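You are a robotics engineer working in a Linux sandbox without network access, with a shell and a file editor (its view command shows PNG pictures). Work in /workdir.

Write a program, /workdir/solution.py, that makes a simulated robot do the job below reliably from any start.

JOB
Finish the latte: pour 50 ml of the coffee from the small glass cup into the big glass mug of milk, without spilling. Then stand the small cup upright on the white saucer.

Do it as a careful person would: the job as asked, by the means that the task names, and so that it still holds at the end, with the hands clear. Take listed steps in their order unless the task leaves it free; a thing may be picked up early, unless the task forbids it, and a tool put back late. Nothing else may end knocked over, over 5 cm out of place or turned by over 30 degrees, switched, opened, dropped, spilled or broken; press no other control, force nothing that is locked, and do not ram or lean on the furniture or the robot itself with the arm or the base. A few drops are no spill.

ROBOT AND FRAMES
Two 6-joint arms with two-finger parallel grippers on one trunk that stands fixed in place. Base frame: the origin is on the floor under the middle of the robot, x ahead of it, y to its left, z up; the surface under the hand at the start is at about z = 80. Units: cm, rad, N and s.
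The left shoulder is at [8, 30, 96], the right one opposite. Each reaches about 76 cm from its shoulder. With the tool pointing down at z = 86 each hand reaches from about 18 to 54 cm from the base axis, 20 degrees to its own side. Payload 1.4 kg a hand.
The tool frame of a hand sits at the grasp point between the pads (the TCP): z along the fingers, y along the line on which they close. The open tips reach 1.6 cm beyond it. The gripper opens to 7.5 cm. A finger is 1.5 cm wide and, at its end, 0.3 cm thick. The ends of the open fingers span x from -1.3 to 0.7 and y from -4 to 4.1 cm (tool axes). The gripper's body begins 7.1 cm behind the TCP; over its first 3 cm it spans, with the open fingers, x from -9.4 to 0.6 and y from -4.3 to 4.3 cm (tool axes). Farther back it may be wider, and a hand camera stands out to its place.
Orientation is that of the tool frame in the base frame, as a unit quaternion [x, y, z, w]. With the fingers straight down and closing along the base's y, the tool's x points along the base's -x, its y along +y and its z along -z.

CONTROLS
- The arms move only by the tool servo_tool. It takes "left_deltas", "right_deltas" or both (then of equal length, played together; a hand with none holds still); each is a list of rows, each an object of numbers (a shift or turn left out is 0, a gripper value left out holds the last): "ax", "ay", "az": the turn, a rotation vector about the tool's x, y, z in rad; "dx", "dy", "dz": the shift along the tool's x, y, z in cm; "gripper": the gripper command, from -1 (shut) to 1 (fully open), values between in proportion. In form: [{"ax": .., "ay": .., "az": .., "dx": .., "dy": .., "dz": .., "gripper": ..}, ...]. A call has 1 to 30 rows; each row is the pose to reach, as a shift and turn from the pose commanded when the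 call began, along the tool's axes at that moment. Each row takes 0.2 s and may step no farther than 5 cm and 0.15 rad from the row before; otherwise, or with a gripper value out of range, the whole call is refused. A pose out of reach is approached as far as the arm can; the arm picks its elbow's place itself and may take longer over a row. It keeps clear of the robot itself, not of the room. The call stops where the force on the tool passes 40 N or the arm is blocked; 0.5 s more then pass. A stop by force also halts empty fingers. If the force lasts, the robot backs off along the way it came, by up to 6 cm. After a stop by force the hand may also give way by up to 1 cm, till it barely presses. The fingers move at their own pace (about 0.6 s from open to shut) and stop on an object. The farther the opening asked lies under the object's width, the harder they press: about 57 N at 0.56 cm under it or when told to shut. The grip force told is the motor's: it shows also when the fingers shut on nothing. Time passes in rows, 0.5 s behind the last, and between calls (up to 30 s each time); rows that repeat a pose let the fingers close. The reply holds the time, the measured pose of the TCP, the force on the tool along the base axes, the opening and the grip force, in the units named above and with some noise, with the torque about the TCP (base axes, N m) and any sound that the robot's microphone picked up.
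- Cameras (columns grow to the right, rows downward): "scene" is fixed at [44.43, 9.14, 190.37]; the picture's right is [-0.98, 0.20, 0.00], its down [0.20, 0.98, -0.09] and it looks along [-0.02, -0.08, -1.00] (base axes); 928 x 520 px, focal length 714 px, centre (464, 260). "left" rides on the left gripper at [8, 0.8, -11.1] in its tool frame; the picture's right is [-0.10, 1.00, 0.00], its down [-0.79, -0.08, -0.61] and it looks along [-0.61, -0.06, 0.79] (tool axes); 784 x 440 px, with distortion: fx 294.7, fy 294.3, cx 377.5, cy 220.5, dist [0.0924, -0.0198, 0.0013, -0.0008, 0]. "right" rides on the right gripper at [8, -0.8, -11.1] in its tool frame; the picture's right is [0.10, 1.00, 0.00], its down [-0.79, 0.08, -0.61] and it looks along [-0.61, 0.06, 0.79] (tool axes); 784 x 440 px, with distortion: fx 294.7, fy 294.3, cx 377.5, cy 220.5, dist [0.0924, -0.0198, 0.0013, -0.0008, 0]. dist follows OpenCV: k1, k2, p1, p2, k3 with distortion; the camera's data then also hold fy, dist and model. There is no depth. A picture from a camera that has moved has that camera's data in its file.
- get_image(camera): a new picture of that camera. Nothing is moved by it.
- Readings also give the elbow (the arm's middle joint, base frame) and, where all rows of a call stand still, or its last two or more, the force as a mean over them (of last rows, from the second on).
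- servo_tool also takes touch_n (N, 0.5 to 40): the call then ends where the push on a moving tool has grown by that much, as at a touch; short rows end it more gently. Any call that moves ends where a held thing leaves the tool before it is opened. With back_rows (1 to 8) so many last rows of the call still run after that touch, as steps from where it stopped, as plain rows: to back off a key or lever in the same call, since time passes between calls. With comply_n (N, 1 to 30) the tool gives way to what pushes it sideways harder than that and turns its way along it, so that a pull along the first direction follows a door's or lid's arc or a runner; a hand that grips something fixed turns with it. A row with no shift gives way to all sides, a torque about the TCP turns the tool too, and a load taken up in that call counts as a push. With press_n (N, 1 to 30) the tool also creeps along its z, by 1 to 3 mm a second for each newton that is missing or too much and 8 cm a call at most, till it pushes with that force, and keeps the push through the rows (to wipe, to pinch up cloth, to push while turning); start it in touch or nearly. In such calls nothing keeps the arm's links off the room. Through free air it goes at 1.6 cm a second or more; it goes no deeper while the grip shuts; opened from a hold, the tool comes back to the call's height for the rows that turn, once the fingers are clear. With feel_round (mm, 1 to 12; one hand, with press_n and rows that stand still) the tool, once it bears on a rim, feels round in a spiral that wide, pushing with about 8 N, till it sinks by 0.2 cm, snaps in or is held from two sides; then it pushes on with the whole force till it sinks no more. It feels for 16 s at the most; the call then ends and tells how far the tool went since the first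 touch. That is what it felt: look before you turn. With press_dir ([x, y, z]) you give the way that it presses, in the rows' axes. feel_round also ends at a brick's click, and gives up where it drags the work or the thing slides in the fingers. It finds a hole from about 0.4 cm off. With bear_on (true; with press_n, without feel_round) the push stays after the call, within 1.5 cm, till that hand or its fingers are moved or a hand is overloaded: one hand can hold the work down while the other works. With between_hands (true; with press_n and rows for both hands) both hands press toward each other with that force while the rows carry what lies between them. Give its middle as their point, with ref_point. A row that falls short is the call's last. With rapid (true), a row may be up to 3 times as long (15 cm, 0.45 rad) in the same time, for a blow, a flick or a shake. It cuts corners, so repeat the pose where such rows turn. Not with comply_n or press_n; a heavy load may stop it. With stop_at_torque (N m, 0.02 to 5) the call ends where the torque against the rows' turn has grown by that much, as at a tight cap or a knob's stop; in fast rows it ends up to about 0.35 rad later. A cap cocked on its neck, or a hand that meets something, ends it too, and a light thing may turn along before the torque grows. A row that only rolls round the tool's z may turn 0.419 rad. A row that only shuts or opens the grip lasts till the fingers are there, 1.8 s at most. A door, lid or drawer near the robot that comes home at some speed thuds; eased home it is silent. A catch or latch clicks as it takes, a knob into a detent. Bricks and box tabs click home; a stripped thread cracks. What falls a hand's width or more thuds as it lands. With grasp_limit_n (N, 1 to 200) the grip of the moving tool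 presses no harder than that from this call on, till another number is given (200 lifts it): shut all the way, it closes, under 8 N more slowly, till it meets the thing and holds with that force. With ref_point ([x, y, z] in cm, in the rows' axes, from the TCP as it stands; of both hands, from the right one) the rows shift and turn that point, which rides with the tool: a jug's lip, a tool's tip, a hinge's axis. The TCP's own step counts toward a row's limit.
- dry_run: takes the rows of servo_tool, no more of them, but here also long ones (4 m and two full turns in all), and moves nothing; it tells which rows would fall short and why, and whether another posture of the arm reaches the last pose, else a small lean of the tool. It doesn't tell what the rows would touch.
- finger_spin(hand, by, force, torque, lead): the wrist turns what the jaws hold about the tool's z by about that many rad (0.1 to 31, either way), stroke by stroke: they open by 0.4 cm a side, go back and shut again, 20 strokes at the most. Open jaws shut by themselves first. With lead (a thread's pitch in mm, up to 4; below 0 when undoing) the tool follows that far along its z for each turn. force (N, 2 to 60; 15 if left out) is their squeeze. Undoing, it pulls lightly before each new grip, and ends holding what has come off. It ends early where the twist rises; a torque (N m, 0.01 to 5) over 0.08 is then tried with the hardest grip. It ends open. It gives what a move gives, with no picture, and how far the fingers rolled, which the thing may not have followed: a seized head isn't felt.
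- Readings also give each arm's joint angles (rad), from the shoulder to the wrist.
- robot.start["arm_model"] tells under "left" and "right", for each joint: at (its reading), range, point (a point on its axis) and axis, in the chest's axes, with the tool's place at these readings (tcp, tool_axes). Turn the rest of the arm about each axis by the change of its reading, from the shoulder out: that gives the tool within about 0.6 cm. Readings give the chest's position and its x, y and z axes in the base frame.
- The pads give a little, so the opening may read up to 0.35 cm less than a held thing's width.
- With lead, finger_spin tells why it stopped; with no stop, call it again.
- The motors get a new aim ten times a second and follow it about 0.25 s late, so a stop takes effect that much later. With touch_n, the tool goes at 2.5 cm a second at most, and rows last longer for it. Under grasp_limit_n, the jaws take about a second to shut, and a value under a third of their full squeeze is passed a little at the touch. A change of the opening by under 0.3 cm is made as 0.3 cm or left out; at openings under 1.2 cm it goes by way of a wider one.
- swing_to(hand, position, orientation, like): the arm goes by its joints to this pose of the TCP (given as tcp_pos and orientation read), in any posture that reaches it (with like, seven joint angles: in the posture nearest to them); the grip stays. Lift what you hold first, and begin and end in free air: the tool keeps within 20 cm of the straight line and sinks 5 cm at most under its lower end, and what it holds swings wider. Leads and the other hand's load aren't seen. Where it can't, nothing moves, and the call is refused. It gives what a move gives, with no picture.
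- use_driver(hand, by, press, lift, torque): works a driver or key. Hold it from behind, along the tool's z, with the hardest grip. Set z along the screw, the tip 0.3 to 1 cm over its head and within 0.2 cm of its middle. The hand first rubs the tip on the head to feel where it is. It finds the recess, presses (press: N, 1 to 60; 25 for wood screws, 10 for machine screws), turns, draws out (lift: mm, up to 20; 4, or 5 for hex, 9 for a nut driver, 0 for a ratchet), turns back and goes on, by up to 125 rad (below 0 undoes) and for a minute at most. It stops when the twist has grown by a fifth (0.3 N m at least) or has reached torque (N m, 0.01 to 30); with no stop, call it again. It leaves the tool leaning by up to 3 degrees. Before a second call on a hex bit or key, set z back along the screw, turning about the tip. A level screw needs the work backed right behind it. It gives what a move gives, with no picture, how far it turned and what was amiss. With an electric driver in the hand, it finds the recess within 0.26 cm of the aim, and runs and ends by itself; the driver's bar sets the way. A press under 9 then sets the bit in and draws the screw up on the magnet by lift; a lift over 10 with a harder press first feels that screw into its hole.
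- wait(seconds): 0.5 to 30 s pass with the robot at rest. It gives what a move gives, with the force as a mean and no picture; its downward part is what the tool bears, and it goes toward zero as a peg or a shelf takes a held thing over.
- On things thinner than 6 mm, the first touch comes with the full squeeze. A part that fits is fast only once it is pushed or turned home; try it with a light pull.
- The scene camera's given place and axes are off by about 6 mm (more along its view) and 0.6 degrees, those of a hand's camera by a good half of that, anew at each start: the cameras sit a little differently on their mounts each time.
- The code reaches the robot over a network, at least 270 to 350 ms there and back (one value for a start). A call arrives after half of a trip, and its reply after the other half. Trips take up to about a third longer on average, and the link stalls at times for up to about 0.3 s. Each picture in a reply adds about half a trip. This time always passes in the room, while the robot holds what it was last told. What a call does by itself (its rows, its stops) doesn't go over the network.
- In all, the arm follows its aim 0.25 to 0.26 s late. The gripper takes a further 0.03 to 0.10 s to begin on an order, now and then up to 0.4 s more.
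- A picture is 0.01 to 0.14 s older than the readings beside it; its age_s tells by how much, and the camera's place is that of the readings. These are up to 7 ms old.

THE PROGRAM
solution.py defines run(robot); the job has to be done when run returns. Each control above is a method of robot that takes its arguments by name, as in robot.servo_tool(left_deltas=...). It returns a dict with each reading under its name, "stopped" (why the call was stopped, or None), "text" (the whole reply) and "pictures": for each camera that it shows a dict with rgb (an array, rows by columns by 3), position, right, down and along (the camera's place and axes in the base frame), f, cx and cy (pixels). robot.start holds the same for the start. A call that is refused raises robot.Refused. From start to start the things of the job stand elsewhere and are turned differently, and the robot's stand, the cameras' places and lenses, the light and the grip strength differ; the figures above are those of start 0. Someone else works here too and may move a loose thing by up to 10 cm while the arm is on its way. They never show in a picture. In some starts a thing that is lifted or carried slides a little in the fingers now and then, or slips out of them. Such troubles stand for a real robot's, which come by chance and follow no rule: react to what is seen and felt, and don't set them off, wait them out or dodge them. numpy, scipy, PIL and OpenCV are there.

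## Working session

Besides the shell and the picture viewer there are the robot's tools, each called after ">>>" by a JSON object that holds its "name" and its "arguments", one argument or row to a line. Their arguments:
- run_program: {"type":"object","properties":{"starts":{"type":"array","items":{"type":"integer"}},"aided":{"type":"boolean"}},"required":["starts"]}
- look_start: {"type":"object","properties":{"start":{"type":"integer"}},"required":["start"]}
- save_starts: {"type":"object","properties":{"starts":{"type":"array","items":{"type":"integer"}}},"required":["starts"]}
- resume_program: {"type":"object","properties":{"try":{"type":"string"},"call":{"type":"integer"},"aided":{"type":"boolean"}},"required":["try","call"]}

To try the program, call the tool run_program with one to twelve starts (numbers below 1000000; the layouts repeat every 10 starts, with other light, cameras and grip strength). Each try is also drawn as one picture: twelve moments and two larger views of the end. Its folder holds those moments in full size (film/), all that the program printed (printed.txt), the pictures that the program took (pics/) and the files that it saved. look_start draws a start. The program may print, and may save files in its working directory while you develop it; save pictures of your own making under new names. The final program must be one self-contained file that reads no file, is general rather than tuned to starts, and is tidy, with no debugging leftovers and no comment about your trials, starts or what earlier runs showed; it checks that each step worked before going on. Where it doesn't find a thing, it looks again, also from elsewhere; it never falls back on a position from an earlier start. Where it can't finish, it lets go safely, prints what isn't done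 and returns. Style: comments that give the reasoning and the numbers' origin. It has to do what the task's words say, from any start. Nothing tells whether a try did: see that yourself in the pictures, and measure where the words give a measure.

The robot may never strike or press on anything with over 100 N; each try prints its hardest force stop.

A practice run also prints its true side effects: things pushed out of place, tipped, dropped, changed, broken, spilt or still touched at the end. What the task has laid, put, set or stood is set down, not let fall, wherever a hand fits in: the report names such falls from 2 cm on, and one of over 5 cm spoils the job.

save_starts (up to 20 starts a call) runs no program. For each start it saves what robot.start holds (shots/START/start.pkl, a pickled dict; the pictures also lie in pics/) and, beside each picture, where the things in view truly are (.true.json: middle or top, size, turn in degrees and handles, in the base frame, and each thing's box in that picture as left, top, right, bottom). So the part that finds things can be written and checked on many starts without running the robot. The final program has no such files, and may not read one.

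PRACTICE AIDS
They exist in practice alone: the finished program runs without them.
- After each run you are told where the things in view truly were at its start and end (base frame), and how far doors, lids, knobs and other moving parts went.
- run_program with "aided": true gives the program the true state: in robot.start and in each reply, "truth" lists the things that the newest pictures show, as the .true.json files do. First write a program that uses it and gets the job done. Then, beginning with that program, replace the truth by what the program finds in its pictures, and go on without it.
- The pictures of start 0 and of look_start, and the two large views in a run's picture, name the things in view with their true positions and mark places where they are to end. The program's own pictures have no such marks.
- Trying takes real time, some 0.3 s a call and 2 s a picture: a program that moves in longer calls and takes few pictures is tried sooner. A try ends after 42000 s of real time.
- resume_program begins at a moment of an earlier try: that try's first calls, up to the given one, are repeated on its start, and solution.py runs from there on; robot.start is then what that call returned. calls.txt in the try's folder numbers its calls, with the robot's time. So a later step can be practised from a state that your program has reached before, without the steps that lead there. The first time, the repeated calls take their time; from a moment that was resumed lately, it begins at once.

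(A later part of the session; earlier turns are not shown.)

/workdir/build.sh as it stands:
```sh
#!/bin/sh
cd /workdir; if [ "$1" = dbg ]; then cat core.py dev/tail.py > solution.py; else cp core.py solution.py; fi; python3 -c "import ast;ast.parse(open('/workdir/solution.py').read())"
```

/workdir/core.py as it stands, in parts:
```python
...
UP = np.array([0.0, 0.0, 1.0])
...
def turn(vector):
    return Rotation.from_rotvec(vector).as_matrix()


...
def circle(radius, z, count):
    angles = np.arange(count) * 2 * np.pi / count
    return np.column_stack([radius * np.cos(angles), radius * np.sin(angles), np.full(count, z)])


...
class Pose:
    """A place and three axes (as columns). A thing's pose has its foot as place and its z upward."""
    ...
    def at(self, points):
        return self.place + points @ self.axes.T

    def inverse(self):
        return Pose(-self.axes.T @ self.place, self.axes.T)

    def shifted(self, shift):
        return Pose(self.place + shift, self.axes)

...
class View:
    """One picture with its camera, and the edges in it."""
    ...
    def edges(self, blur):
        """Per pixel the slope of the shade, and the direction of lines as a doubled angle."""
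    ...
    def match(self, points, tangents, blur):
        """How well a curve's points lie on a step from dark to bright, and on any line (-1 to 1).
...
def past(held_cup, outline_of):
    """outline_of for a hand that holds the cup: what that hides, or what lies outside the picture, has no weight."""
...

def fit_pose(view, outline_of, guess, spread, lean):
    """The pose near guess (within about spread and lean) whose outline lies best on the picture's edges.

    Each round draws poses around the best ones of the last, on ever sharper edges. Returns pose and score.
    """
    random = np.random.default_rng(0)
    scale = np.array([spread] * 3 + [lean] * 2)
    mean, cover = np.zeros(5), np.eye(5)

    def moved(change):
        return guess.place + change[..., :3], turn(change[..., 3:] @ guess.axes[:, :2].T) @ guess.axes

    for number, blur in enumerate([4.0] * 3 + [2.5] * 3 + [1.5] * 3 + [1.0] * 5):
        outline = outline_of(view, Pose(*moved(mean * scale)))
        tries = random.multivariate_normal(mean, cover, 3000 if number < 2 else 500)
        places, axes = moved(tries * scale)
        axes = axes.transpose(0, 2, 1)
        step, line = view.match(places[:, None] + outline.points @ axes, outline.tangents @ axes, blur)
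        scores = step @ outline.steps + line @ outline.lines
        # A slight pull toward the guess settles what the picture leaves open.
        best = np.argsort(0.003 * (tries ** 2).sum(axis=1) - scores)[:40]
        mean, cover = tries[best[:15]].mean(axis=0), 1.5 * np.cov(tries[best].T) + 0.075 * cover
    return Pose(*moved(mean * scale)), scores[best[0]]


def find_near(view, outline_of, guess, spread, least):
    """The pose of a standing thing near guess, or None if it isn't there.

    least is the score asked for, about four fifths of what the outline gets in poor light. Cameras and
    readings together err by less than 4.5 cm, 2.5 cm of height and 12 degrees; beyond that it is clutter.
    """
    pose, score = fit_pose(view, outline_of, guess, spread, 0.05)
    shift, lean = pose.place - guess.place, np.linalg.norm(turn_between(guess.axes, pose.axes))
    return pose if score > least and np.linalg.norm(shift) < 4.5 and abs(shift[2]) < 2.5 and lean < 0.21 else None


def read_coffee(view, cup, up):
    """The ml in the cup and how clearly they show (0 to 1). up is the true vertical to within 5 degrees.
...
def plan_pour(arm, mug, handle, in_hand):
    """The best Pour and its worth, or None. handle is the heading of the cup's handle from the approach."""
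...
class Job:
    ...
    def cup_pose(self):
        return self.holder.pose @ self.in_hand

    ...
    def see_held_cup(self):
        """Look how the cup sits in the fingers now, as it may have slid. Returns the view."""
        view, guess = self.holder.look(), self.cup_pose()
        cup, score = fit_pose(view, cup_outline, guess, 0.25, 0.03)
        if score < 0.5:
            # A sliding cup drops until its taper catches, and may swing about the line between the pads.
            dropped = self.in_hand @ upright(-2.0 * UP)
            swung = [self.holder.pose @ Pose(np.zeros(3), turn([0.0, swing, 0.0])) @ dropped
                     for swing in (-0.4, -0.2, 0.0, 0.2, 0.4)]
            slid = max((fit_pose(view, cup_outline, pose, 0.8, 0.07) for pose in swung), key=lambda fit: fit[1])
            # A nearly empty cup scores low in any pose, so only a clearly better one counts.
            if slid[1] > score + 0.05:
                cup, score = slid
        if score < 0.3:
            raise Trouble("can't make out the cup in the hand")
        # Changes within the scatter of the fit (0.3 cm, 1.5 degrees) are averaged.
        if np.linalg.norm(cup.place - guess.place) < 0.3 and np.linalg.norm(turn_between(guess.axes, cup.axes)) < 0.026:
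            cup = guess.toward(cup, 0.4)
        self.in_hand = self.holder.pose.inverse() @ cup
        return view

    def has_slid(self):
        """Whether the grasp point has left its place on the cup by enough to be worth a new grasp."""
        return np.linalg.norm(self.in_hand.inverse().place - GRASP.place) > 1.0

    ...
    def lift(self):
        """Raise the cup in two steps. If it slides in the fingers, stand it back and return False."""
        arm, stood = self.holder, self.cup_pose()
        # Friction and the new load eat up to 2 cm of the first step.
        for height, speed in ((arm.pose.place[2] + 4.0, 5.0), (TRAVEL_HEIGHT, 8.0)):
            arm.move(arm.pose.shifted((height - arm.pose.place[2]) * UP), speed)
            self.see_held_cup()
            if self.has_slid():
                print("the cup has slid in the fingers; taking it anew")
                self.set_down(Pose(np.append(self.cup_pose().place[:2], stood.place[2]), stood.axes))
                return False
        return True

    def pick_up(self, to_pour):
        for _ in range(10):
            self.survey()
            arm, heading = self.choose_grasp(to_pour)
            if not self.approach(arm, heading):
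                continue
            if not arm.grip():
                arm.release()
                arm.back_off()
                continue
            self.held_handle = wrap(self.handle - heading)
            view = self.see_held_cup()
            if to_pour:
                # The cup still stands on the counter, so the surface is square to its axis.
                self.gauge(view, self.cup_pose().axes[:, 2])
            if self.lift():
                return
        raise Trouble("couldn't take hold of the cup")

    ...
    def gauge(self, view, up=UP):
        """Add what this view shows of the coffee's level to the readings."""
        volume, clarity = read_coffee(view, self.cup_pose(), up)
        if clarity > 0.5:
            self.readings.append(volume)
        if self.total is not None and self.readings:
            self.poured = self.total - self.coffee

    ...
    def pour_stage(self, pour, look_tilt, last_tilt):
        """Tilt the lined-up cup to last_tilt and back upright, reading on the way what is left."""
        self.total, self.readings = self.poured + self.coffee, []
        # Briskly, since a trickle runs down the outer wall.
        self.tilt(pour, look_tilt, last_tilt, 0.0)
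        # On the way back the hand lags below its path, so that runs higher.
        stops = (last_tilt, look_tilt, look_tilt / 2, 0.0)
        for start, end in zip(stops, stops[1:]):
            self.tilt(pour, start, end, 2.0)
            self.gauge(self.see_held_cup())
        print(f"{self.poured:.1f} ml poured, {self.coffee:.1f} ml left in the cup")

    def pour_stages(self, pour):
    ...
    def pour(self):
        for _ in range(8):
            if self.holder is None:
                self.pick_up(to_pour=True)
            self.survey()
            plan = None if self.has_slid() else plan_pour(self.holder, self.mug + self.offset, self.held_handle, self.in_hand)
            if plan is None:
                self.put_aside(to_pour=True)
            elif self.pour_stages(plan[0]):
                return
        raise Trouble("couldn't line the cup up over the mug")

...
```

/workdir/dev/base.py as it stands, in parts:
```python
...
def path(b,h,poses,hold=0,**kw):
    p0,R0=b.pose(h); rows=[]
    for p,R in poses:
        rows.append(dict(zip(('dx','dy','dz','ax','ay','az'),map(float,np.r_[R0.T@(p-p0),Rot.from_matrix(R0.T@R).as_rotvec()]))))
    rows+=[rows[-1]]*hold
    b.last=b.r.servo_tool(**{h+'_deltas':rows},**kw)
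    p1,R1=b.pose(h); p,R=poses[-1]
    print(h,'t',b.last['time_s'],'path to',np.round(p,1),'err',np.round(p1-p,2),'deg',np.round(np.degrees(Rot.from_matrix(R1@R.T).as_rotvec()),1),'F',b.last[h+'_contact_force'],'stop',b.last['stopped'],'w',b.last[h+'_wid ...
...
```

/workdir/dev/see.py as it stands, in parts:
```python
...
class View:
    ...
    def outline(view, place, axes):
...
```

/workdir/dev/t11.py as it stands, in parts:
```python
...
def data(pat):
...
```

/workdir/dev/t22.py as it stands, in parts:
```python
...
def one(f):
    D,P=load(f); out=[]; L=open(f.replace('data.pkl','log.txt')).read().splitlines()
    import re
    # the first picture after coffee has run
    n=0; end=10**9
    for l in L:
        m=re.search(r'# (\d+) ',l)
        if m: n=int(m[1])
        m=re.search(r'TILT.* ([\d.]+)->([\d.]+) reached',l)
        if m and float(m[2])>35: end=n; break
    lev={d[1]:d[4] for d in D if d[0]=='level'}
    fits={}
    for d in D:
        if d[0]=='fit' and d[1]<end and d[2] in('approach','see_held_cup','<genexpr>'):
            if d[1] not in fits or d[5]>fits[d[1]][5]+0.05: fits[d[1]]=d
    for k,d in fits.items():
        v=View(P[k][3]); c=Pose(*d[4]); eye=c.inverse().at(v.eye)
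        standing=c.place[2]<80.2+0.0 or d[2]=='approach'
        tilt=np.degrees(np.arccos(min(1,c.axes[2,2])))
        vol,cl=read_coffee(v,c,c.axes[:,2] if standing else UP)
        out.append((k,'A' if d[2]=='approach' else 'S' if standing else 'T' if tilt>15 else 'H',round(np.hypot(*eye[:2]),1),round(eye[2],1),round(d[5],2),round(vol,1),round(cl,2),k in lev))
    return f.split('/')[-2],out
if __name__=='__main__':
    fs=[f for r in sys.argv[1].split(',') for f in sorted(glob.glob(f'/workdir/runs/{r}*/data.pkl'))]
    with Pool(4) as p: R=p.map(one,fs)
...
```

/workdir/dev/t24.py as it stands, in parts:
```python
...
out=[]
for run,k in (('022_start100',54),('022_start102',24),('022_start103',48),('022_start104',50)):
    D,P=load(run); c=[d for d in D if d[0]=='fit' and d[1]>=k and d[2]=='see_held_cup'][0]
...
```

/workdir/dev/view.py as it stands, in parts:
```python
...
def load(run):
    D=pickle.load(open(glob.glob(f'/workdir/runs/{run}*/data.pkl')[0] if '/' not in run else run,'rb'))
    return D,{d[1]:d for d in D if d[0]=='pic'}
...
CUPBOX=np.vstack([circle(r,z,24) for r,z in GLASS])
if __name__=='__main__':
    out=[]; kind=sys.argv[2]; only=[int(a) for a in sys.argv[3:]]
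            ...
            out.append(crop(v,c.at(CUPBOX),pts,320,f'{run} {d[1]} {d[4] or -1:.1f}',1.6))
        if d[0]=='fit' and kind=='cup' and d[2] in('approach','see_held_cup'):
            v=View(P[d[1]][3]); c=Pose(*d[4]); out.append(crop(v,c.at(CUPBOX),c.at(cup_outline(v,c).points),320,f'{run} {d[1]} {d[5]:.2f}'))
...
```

View /workdir/dev/c.png

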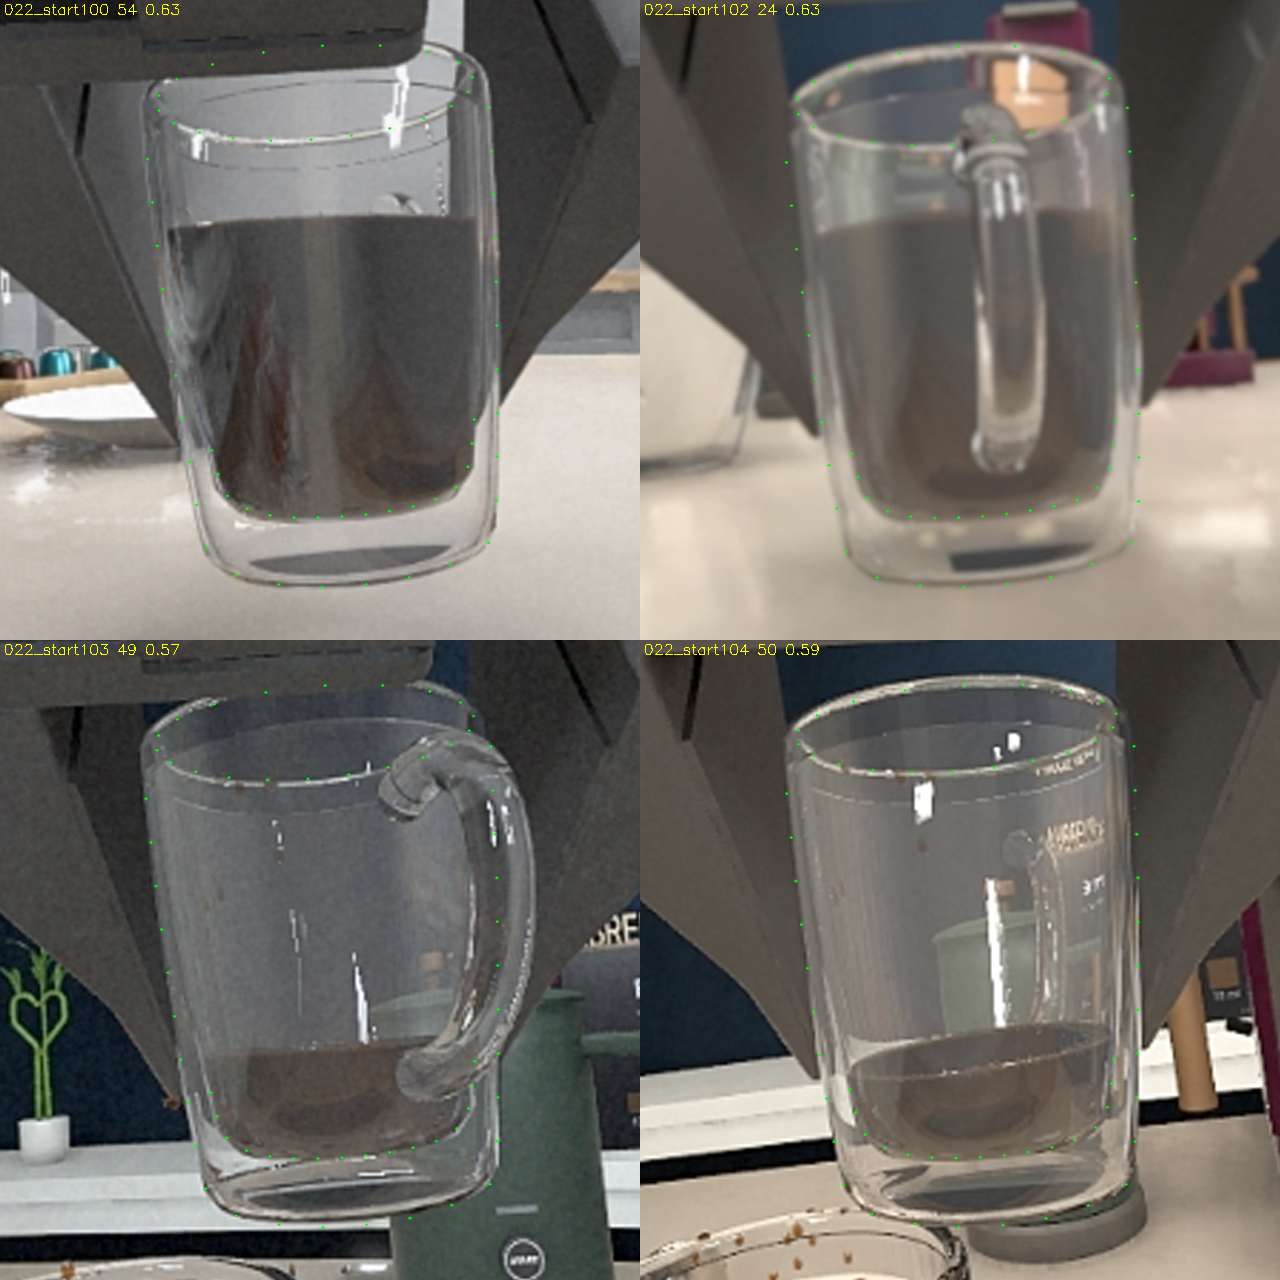

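```bash
cd /workdir/dev && cat > t25.py <<'EOF'
"""variants of the search, on the logged cup pictures before the first pour"""
import sys,glob,re,time; sys.path.insert(0,'/workdir/dev')
from view import *
from multiprocessing import Pool
cv2.setNumThreads(1)
def fit2(view, outline_of, guess, spread, lean, floor=0.4, pull=0.003, blurs=[4.0]*3+[2.5]*3+[1.5]*3+[1.0]*5, until=11):
    random = np.random.default_rng(0)
    scale = np.array([spread] * 3 + [lean] * 2)
    mean, cover = np.zeros(5), np.eye(5)
    def moved(change):
        return guess.place + change[..., :3], turn(change[..., 3:] @ guess.axes[:, :2].T) @ guess.axes
    for number, blur in enumerate(blurs):
        pose=Pose(*moved(mean * scale)); outline = outline_of(view, pose)
        tries = random.multivariate_normal(mean, cover, 3000 if number < 2 else 500)
        if number<until:
            sight=pose.at(outline.points.mean(axis=0))-view.eye; sight/=np.linalg.norm(sight)
            tries[:,:3]+=random.normal(0,floor/spread,(len(tries),1))*sight
        places, axes = moved(tries * scale)
        axes = axes.transpose(0, 2, 1)
        step, line = view.match(places[:, None] + outline.points @ axes, outline.tangents @ axes, blur)
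        scores = step @ outline.steps + line @ outline.lines
        best = np.argsort(pull * (tries ** 2).sum(axis=1) - scores)[:40]
        mean, cover = tries[best[:15]].mean(axis=0), 1.5 * np.cov(tries[best].T) + 0.075 * cover
    return Pose(*moved(mean * scale)), scores[best[0]]
def multi(view,o,guess,spread,lean,steps=(-1.0,-0.5,0.5)):
    first=fit_pose(view,o,guess,spread,lean); c=first[0]
    way=c.at(2*UP)-view.eye; way/=np.linalg.norm(way)
    return max([first]+[fit_pose(view,o,c.shifted(s*way),0.15,0.02) for s in steps],key=lambda f:f[1])
VAR={'old':fit_pose,'floor':fit2,'multi':multi}
def jobs(f):
    D,P=load(f); L=open(f.replace('data.pkl','log.txt')).read().splitlines(); n=0; end=10**9
    for l in L:
        m=re.search(r'# (\d+) ',l)
        if m: n=int(m[1])
        m=re.search(r'TILT.* ([\d.]+)->([\d.]+) reached',l)
        if m and float(m[2])>35: end=n; break
    slid={d[1] for d in D if d[0]=='fit' and d[2]=='<genexpr>'}
    return [(d,P[d[1]][3]) for d in D if d[0]=='fit' and d[1]<end and d[2] in('approach','see_held_cup') and (d[5]>0.45)]
def one(a):
    f,name=a; out=[]
    for d,pic in jobs(f):
        v=View(pic); t=time.process_time(); c,s=VAR[name](v,cup_outline,Pose(*d[3]),d[6],d[7]); t=time.process_time()-t
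        eye=c.inverse().at(v.eye); standing=d[2]=='approach' or c.place[2]<80.2
        vol,cl=read_coffee(v,c,c.axes[:,2] if standing else UP) if eye[2]<5 or d[2]!='approach' else (np.nan,0)
        out.append((f.split('/')[-2],d[1],d[2],s,np.linalg.norm(eye-3*UP),vol,t,np.degrees(np.arccos(min(1,c.axes[2,2]))),eye[2]))
    return out
if __name__=='__main__':
    fs=[f for r in sys.argv[1].split(',') for f in sorted(glob.glob(f'/workdir/runs/{r}*/data.pkl'))]
    for name in sys.argv[2].split(','):
        with Pool(2) as p: R=sum(p.map(one,[(f,name) for f in fs]),[])
        pickle.dump(R,open(f't25_{name}.pkl','wb')); v=np.array([r[5] for r in R])
        print(name,len(R),'score %.4f'%np.mean([r[3] for r in R]),'ml %.2f sd %.2f'%(np.nanmean(v),np.nanstd(v)),'off>3:',int(np.nansum(abs(v-70)>3)),'t %.2f'%np.mean([r[6] for r in R]),flush=True)
        print('   100:',' '.join(f'{r[1]}:{r[3]:.2f}/{r[4]:.1f}/{r[5]:.0f}' for r in R if r[0]=='022_start100'))
EOF
export OMP_NUM_THREADS=1; time python3 t25.py 016,020,022 old,floor,multi
```

```text
old 161 score 0.6295 ml 70.09 sd 2.10 off>3: 9 t 0.57
   100: 10:0.72/24.9/nan 13:0.65/18.9/nan 15:0.58/14.3/77 17:0.60/13.7/77 20:0.53/13.6/76 22:0.54/13.8/79 27:0.70/14.2/75 44:0.71/24.9/nan 47:0.66/18.9/nan 49:0.61/13.9/71 52:0.61/13.4/70 54:0.63/13.3/71 56:0.58/13.2/70 60:0.65/13.2/74 62:0.53/13.3/73 64:0.50/13.3/73
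floor 161 score 0.6388 ml 70.06 sd 2.03 off>3: 12 t 0.53
   100: 10:0.72/24.7/nan 13:0.66/18.9/nan 15:0.59/14.2/77 17:0.60/13.7/77 20:0.55/13.5/75 22:0.57/13.4/77 27:0.71/14.1/76 44:0.72/25.0/nan 47:0.66/18.9/nan 49:0.62/13.8/71 52:0.63/13.3/69 54:0.66/13.2/74 56:0.59/13.2/70 60:0.65/13.2/74 62:0.55/13.2/74 64:0.53/13.3/73
multi 161 score 0.6341 ml 69.66 sd 1.70 off>3: 6 t 1.91
   100: 10:0.72/24.9/nan 13:0.65/18.1/nan 15:0.63/13.3/69 17:0.60/12.8/69 20:0.58/12.6/68 22:0.59/12.7/70 27:0.70/14.2/75 44:0.71/24.9/nan 47:0.66/18.9/nan 49:0.61/13.9/71 52:0.64/13.3/69 54:0.65/13.1/73 56:0.58/13.2/70 60:0.65/13.2/74 62:0.53/13.3/73 64:0.50/13.3/73
real	7m17.774s
user	12m20.239s
sys	0m28.552s
```

```bash
cd /workdir/dev && cat > t26.py <<'EOF'
"""mean line response of rings (radius, z) and of side lines on well-fitted held cups"""
import sys,glob; sys.path.insert(0,'/workdir/dev')
from view import *
Rs=np.arange(2.1,3.0,0.05); Zs=np.arange(6.4,7.9,0.05); acc=np.zeros((len(Zs),len(Rs))); n=0; per=[]
for f in sorted(glob.glob('/workdir/runs/02[02]*/data.pkl'))+sorted(glob.glob('/workdir/runs/016*/data.pkl')):
    D,P=load(f); a=np.zeros_like(acc); m=0
    F=[d for d in D if d[0]=='fit' and d[2]=='see_held_cup' and d[5]>0.58][::3]
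    for d in F:
        v=View(P[d[1]][3]); c=Pose(*d[4])
        pts=np.array([[circle(r,z,40) for r in Rs] for z in Zs]); tan=np.cross(UP,pts)
        a+=v.match(c.at(pts),tan@c.axes.T,0.5)[1].mean(-1); m+=1
    if m:
        a/=m; acc+=a; n+=1; low=a[Zs<7.2]; i=np.unravel_index(low.argmax(),low.shape); j=np.unravel_index(a.argmax(),a.shape)
        print(f.split('/')[-2],m,'rim %.2f %.2f %.2f'%(Rs[j[1]],Zs[j[0]],a.max()),'second %.2f %.2f %.2f'%(Rs[i[1]],Zs[i[0]],low.max()))
acc/=n
print('     '+' '.join('%4.2f'%r for r in Rs[::2]))
for z,row in zip(Zs,acc): print('%.2f '%z+' '.join('%4d'%(100*x) for x in row[::2]))
EOF
OMP_NUM_THREADS=1 python3 t26.py
```

```text
020_start12 7 rim 2.60 7.55 0.61 second 2.10 7.20 0.23
020_start15 7 rim 2.60 7.55 0.60 second 2.10 7.15 0.24
020_start18 4 rim 2.60 7.55 0.64 second 2.10 7.20 0.25
020_start28 5 rim 2.65 7.55 0.55 second 2.10 7.20 0.23
020_start38 8 rim 2.60 7.60 0.53 second 2.10 7.20 0.23
020_start39 5 rim 2.60 7.55 0.60 second 2.50 7.00 0.31
022_start100 4 rim 2.55 7.55 0.45 second 2.10 6.80 0.14
022_start101 5 rim 2.55 7.50 0.53 second 2.10 7.20 0.20
022_start102 6 rim 2.60 7.55 0.62 second 2.10 7.20 0.21
022_start103 2 rim 2.65 7.55 0.44 second 2.10 7.20 0.28
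022_start104 5 rim 2.55 7.50 0.48 second 2.10 7.20 0.23
022_start105 6 rim 2.55 7.55 0.52 second 2.10 7.20 0.27
016_start6 6 rim 2.55 7.55 0.60 second 2.10 7.20 0.22
016_start7 6 rim 2.60 7.55 0.59 second 2.10 7.20 0.23
016_start8 5 rim 2.65 7.55 0.54 second 2.10 7.20 0.24
016_start9 5 rim 2.60 7.60 0.57 second 2.10 7.20 0.27
     2.10 2.20 2.30 2.40 2.50 2.60 2.70 2.80 2.90
6.40    1    1    1    1    0   -1   -2   -5  -10
6.45    1    1    1    1    0   -2   -3   -5  -11
6.50    0    0    1    0    0   -2   -3   -5  -11
6.55    0    0    0    0   -1   -2   -4   -5  -10
6.60   -1   -1   -1    0   -1   -3   -4   -5  -10
6.65   -1   -2   -2   -2   -2   -4   -5   -6  -10
6.70    0    0   -2   -3   -3   -5   -5   -6   -8
6.75    2    1    0   -2   -4   -6   -5   -3   -4
6.80    3    3    1    0   -2   -4   -1    1    0
6.85    1    2    2    1    1    1    4    7    1
6.90   -2    0    2    4    7    8   11   10    0
6.95   -4   -1    3    7   12   13   14    9   -1
7.00   -3    0    4    9   13   12   10    6   -3
7.05    1    4    7   10    7    3    3    2   -2
7.10   10   11   10    7    0   -4   -1    1    0
7.15   19   15   10    4   -3   -7   -4    1    3
7.20   23   17   10    4   -1   -5   -1    6   10
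7.25   23   18   11    7    5    2    6   15   16
7.30   21   19   15   13   15   15   18   24   22
7.35   20   20   20   22   27   29   30   32   27
7.40   19   23   28   33   39   39   38   38   30
7.45   18   27   37   43   47   46   44   41   30
7.50   19   30   41   48   51   51   47   39   26
7.55   20   29   38   46   51   54   48   33   21
7.60   22   27   33   40   47   50   40   27   19
7.65   23   26   29   34   38   37   28   21   17
7.70   23   25   27   28   27   21   15   14   14
7.75   24   24   23   20   16   11    8    8    9
7.80   22   20   16   12    8    5    6    5    5
7.85   18   14    9    5    2    3    5    5    4
```

```bash
cd /workdir && cp core.py dev/core_022.py && python3 - <<'EOF'
s=open('core.py').read()
old=s[s.index('def fit_pose('):s.index('def find_near(')]
new='''def search_pose(view, outline_of, guess, spread, lean, rounds):
    """The pose near guess (within about spread and lean) whose outline lies best on the picture's edges.

    Each round, given as (blur, count), draws poses around the best ones of the last. Returns pose and score.
    """
    random = np.random.default_rng(0)
    scale = np.array([spread] * 3 + [lean] * 2)
    mean, cover = np.zeros(5), np.eye(5)

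    def moved(change):
        return guess.place + change[..., :3], turn(change[..., 3:] @ guess.axes[:, :2].T) @ guess.axes

    for blur, count in rounds:
        outline = outline_of(view, Pose(*moved(mean * scale)))
        tries = random.multivariate_normal(mean, cover, count)
        places, axes = moved(tries * scale)
        axes = axes.transpose(0, 2, 1)
        step, line = view.match(places[:, None] + outline.points @ axes, outline.tangents @ axes, blur)
        scores = step @ outline.steps + line @ outline.lines
        # A slight pull toward the guess settles what the picture leaves open.
        best = np.argsort(0.003 * (tries ** 2).sum(axis=1) - scores)[:40]
        mean, cover = tries[best[:15]].mean(axis=0), 1.5 * np.cov(tries[best].T) + 0.075 * cover
    return Pose(*moved(mean * scale)), scores[best[0]]


def fit_pose(view, outline_of, guess, spread, lean):
    """Pose and score from a search on ever sharper edges.

    Double walls show parallel lines, on which an outline can catch a centimetre too far or too near.
    So the sharp rounds are repeated from other distances, and these count if they fit clearly better.
    """
    blurred = [(4.0, 3000)] * 2 + [(4.0, 500)] + [(2.5, 500)] * 3 + [(1.5, 500)] * 3
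    sharp = [(1.0, 500)] * 5
    pose, score = search_pose(view, outline_of, guess, spread, lean, blurred + sharp)
    sight = (pose.place - view.eye) / np.linalg.norm(pose.place - view.eye)
    other = max((search_pose(view, outline_of, pose.shifted(step * sight), 0.15, 0.02, sharp)
                 for step in (-1.0, -0.5, 0.5, 1.0)), key=lambda fit: fit[1])
    return other if other[1] > score + 0.02 else (pose, score)


'''
s=s.replace(old,new)
open('core.py','w').write(s)
EOF
cd dev && cat > t27.py <<'EOF'
"""where the restarts change a logged fit"""
import sys,glob,re,time; sys.path.insert(0,'/workdir/dev')
from view import *
from multiprocessing import Pool
cv2.setNumThreads(1)
def one(f):
    D,P=load(f); out=[]; held=None
    lev={d[1]:d for d in D if d[0]=='level'}
    for d in D:
        if d[0]!='fit' or d[2]=='<genexpr>': continue
        v=View(P[d[1]][3]); pose,score=Pose(*d[4]),d[5]
        if d[2]=='see_held_cup': held=pose
        o={'approach':cup_outline,'see_held_cup':cup_outline}.get(d[2]) or past(held,mug_outline if d[2]=='aim' else saucer_outline)
        sight=(pose.place-v.eye)/np.linalg.norm(pose.place-v.eye); t=time.process_time()
        fits=[search_pose(v,o,pose.shifted(s*sight),0.15,0.02,[(1.0,500)]*5) for s in (-1,-.5,.5,1)]; t=time.process_time()-t
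        p,s=max(fits,key=lambda f:f[1]); txt=''
        if s>score+0.02 and d[1] in lev and d[2]=='see_held_cup': txt='ml %.1f -> %.1f'%(lev[d[1]][4],read_coffee(v,p,lev[d[1]][3])[0])
        out.append((f.split('/')[-2],d[1],d[2],score,s-score,(p.place-pose.place)@sight,np.linalg.norm(pose.place-v.eye),t,txt))
    return out
if __name__=='__main__':
    fs=[f for r in sys.argv[1].split(',') for f in sorted(glob.glob(f'/workdir/runs/{r}*/data.pkl'))]
    with Pool(2) as p: R=sum(p.map(one,fs),[])
    pickle.dump(R,open('t27.pkl','wb')); print(len(R),'t %.2f'%np.mean([r[7] for r in R]))
    for k in ('approach','see_held_cup','aim','put_on_saucer'): print(k,sum(r[2]==k for r in R),'changed',sum(r[2]==k and r[4]>0.02 for r in R))
    for r in R:
        if r[4]>0.02: print(r[0],r[1],r[2],'%.2f +%.3f depth %+.2f of %.1f'%r[3:7],r[8])
EOF
OMP_NUM_THREADS=1 timeout 560 python3 t27.py 020,022
```

```text
402 t 0.40
approach 88 changed 2
see_held_cup 251 changed 57
aim 39 changed 0
put_on_saucer 24 changed 0
020_start12 25 see_held_cup 0.61 +0.029 depth -0.23 of 14.3 ml 69.1 -> 69.5
020_start12 27 see_held_cup 0.24 +0.060 depth +0.61 of 14.6 
020_start12 54 see_held_cup 0.63 +0.043 depth -0.23 of 14.4 ml 69.9 -> 69.1
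020_start12 56 see_held_cup 0.67 +0.037 depth -0.25 of 14.4 
020_start12 71 see_held_cup 0.62 +0.023 depth -0.30 of 14.5 ml 40.4 -> 39.7
020_start12 87 see_held_cup 0.60 +0.028 depth +0.09 of 14.5 
020_start12 118 see_held_cup 0.70 +0.031 depth +0.02 of 14.3 
020_start15 100 see_held_cup 0.58 +0.034 depth +0.18 of 14.4 
020_start18 12 approach 0.50 +0.037 depth -0.65 of 21.7 
020_start18 19 see_held_cup 0.64 +0.022 depth -0.21 of 14.3 ml 69.5 -> 69.9
020_start18 21 see_held_cup 0.68 +0.026 depth -0.21 of 14.3 
020_start18 32 see_held_cup 0.59 +0.033 depth -0.20 of 14.2 ml 40.4 -> 40.0
020_start18 34 see_held_cup 0.59 +0.030 depth +0.18 of 14.2 ml 40.4 -> 40.7
020_start18 41 see_held_cup 0.58 +0.033 depth +0.39 of 14.2 ml 19.7 -> 20.6
020_start28 17 see_held_cup 0.64 +0.021 depth -0.21 of 14.3 ml 70.3 -> 69.5
020_start28 19 see_held_cup 0.66 +0.027 depth -0.21 of 14.3 
020_start28 34 see_held_cup 0.64 +0.023 depth +0.09 of 14.4 ml 38.2 -> 38.5
020_start28 39 see_held_cup 0.62 +0.026 depth +0.15 of 14.6 ml 20.0 -> 20.6
020_start38 23 see_held_cup 0.69 +0.021 depth -0.17 of 14.4 
020_start38 87 see_held_cup 0.63 +0.030 depth -0.20 of 14.4 
020_start38 97 see_held_cup 0.62 +0.026 depth +0.29 of 14.6 
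020_start38 102 see_held_cup 0.63 +0.026 depth +0.14 of 14.7 ml 37.0 -> 38.0
020_start38 111 see_held_cup 0.60 +0.028 depth +0.15 of 14.7 ml 23.1 -> 23.4
020_start38 122 see_held_cup 0.52 +0.026 depth -0.35 of 14.4 
020_start39 33 see_held_cup 0.61 +0.021 depth -0.40 of 14.5 ml 42.5 -> 41.8
020_start39 35 see_held_cup 0.58 +0.047 depth +0.06 of 14.3 ml 42.5 -> 42.8
020_start39 42 see_held_cup 0.56 +0.042 depth -0.43 of 14.4 ml 21.3 -> 21.3
020_start39 44 see_held_cup 0.58 +0.031 depth +0.08 of 14.2 ml 22.1 -> 22.7
020_start39 51 see_held_cup 0.60 +0.028 depth +0.12 of 14.1 
020_start39 54 see_held_cup 0.68 +0.028 depth -0.14 of 14.1 
022_start100 15 approach 0.58 +0.051 depth -1.03 of 14.7 
022_start100 20 see_held_cup 0.53 +0.061 depth -0.94 of 14.0 ml 76.7 -> 68.4
022_start100 22 see_held_cup 0.54 +0.061 depth -1.08 of 14.1 
022_start100 24 see_held_cup 0.32 +0.260 depth +0.82 of 14.1 
022_start100 52 see_held_cup 0.61 +0.027 depth -0.23 of 13.9 ml 69.5 -> 69.1
022_start100 54 see_held_cup 0.63 +0.030 depth -0.26 of 13.8 
022_start100 64 see_held_cup 0.50 +0.021 depth +0.16 of 13.9 ml 72.3 -> 73.4
022_start100 69 see_held_cup 0.54 +0.044 depth +0.01 of 14.0 ml 40.8 -> 40.4
022_start100 80 see_held_cup 0.54 +0.028 depth +0.12 of 13.9 ml 23.4 -> 23.4
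022_start100 93 see_held_cup 0.58 +0.025 depth +0.31 of 13.7 
022_start100 133 see_held_cup 0.53 +0.042 depth +0.16 of 14.3 
022_start101 95 see_held_cup 0.62 +0.032 depth +0.08 of 14.5 
022_start102 24 see_held_cup 0.63 +0.021 depth -0.18 of 14.1 ml 69.1 -> 69.1
022_start102 39 see_held_cup 0.61 +0.027 depth -0.19 of 14.0 ml 38.3 -> 38.3
022_start102 41 see_held_cup 0.57 +0.023 depth +0.20 of 14.1 ml 38.5 -> 39.9
022_start102 46 see_held_cup 0.61 +0.034 depth -0.32 of 14.3 ml 20.3 -> 20.3
022_start102 48 see_held_cup 0.61 +0.030 depth -0.20 of 14.1 ml 19.4 -> 19.4
022_start102 50 see_held_cup 0.55 +0.027 depth +0.12 of 14.2 ml 18.9 -> 19.6
022_start103 33 see_held_cup 0.47 +0.022 depth +0.07 of 14.4 ml 69.3 -> 69.7
022_start103 36 see_held_cup 0.49 +0.028 depth -0.30 of 14.5 ml 43.5 -> 45.2
022_start103 38 see_held_cup 0.45 +0.024 depth +0.12 of 14.3 ml 44.6 -> 44.9
022_start104 26 see_held_cup 0.70 +0.023 depth -0.14 of 14.2 
022_start104 34 see_held_cup 0.61 +0.031 depth -0.40 of 14.4 ml 71.9 -> 70.8
022_start104 37 see_held_cup 0.62 +0.025 depth -0.23 of 14.3 ml 38.6 -> 36.9
022_start104 39 see_held_cup 0.58 +0.024 depth -0.36 of 14.4 ml 37.2 -> 37.6
022_start104 48 see_held_cup 0.58 +0.033 depth -0.35 of 14.4 ml 17.8 -> 18.4
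022_start105 42 see_held_cup 0.53 +0.025 depth -0.23 of 14.4 ml 42.1 -> 41.4
022_start105 48 see_held_cup 0.59 +0.023 depth -0.19 of 14.4 
022_start105 50 see_held_cup 0.57 +0.032 depth -0.20 of 14.4 ml 41.3 -> 41.0
```

```bash
cd /workdir && python3 - <<'EOF'
s=open('core.py').read()
def rep(a,b):
    global s
    assert s.count(a)==1,a
    s=s.replace(a,b)
rep('''        if score < 0.5:
            # A sliding cup''','''        if score < 0.5 or np.linalg.norm(cup.place - guess.place) > 0.7:
            # A sliding cup''')
rep('''            self.see_held_cup()
            if self.has_slid():
                print("the cup has slid''','''            self.gauge(self.see_held_cup())
            if self.has_slid():
                print("the cup has slid''')
rep('''            view = self.see_held_cup()
            if to_pour:
                # The cup still stands on the counter, so the surface is square to its axis.
                self.gauge(view, self.cup_pose().axes[:, 2])
''','''            view = self.see_held_cup()
            # The cup still stands on the counter, so the surface is square to its axis.
            self.gauge(view, self.cup_pose().axes[:, 2])
''')
rep('''            plan = None if self.has_slid() else plan_pour(self.holder, self.mug + self.offset, self.held_handle, self.in_hand)
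            if plan is None:
''','''            plan = plan_pour(self.holder, self.mug + self.offset, self.held_handle, self.in_hand)
            if plan is None or self.has_slid():
''')
open('core.py','w').write(s)
EOF
./build.sh dbg
```

```text
(no output)
```

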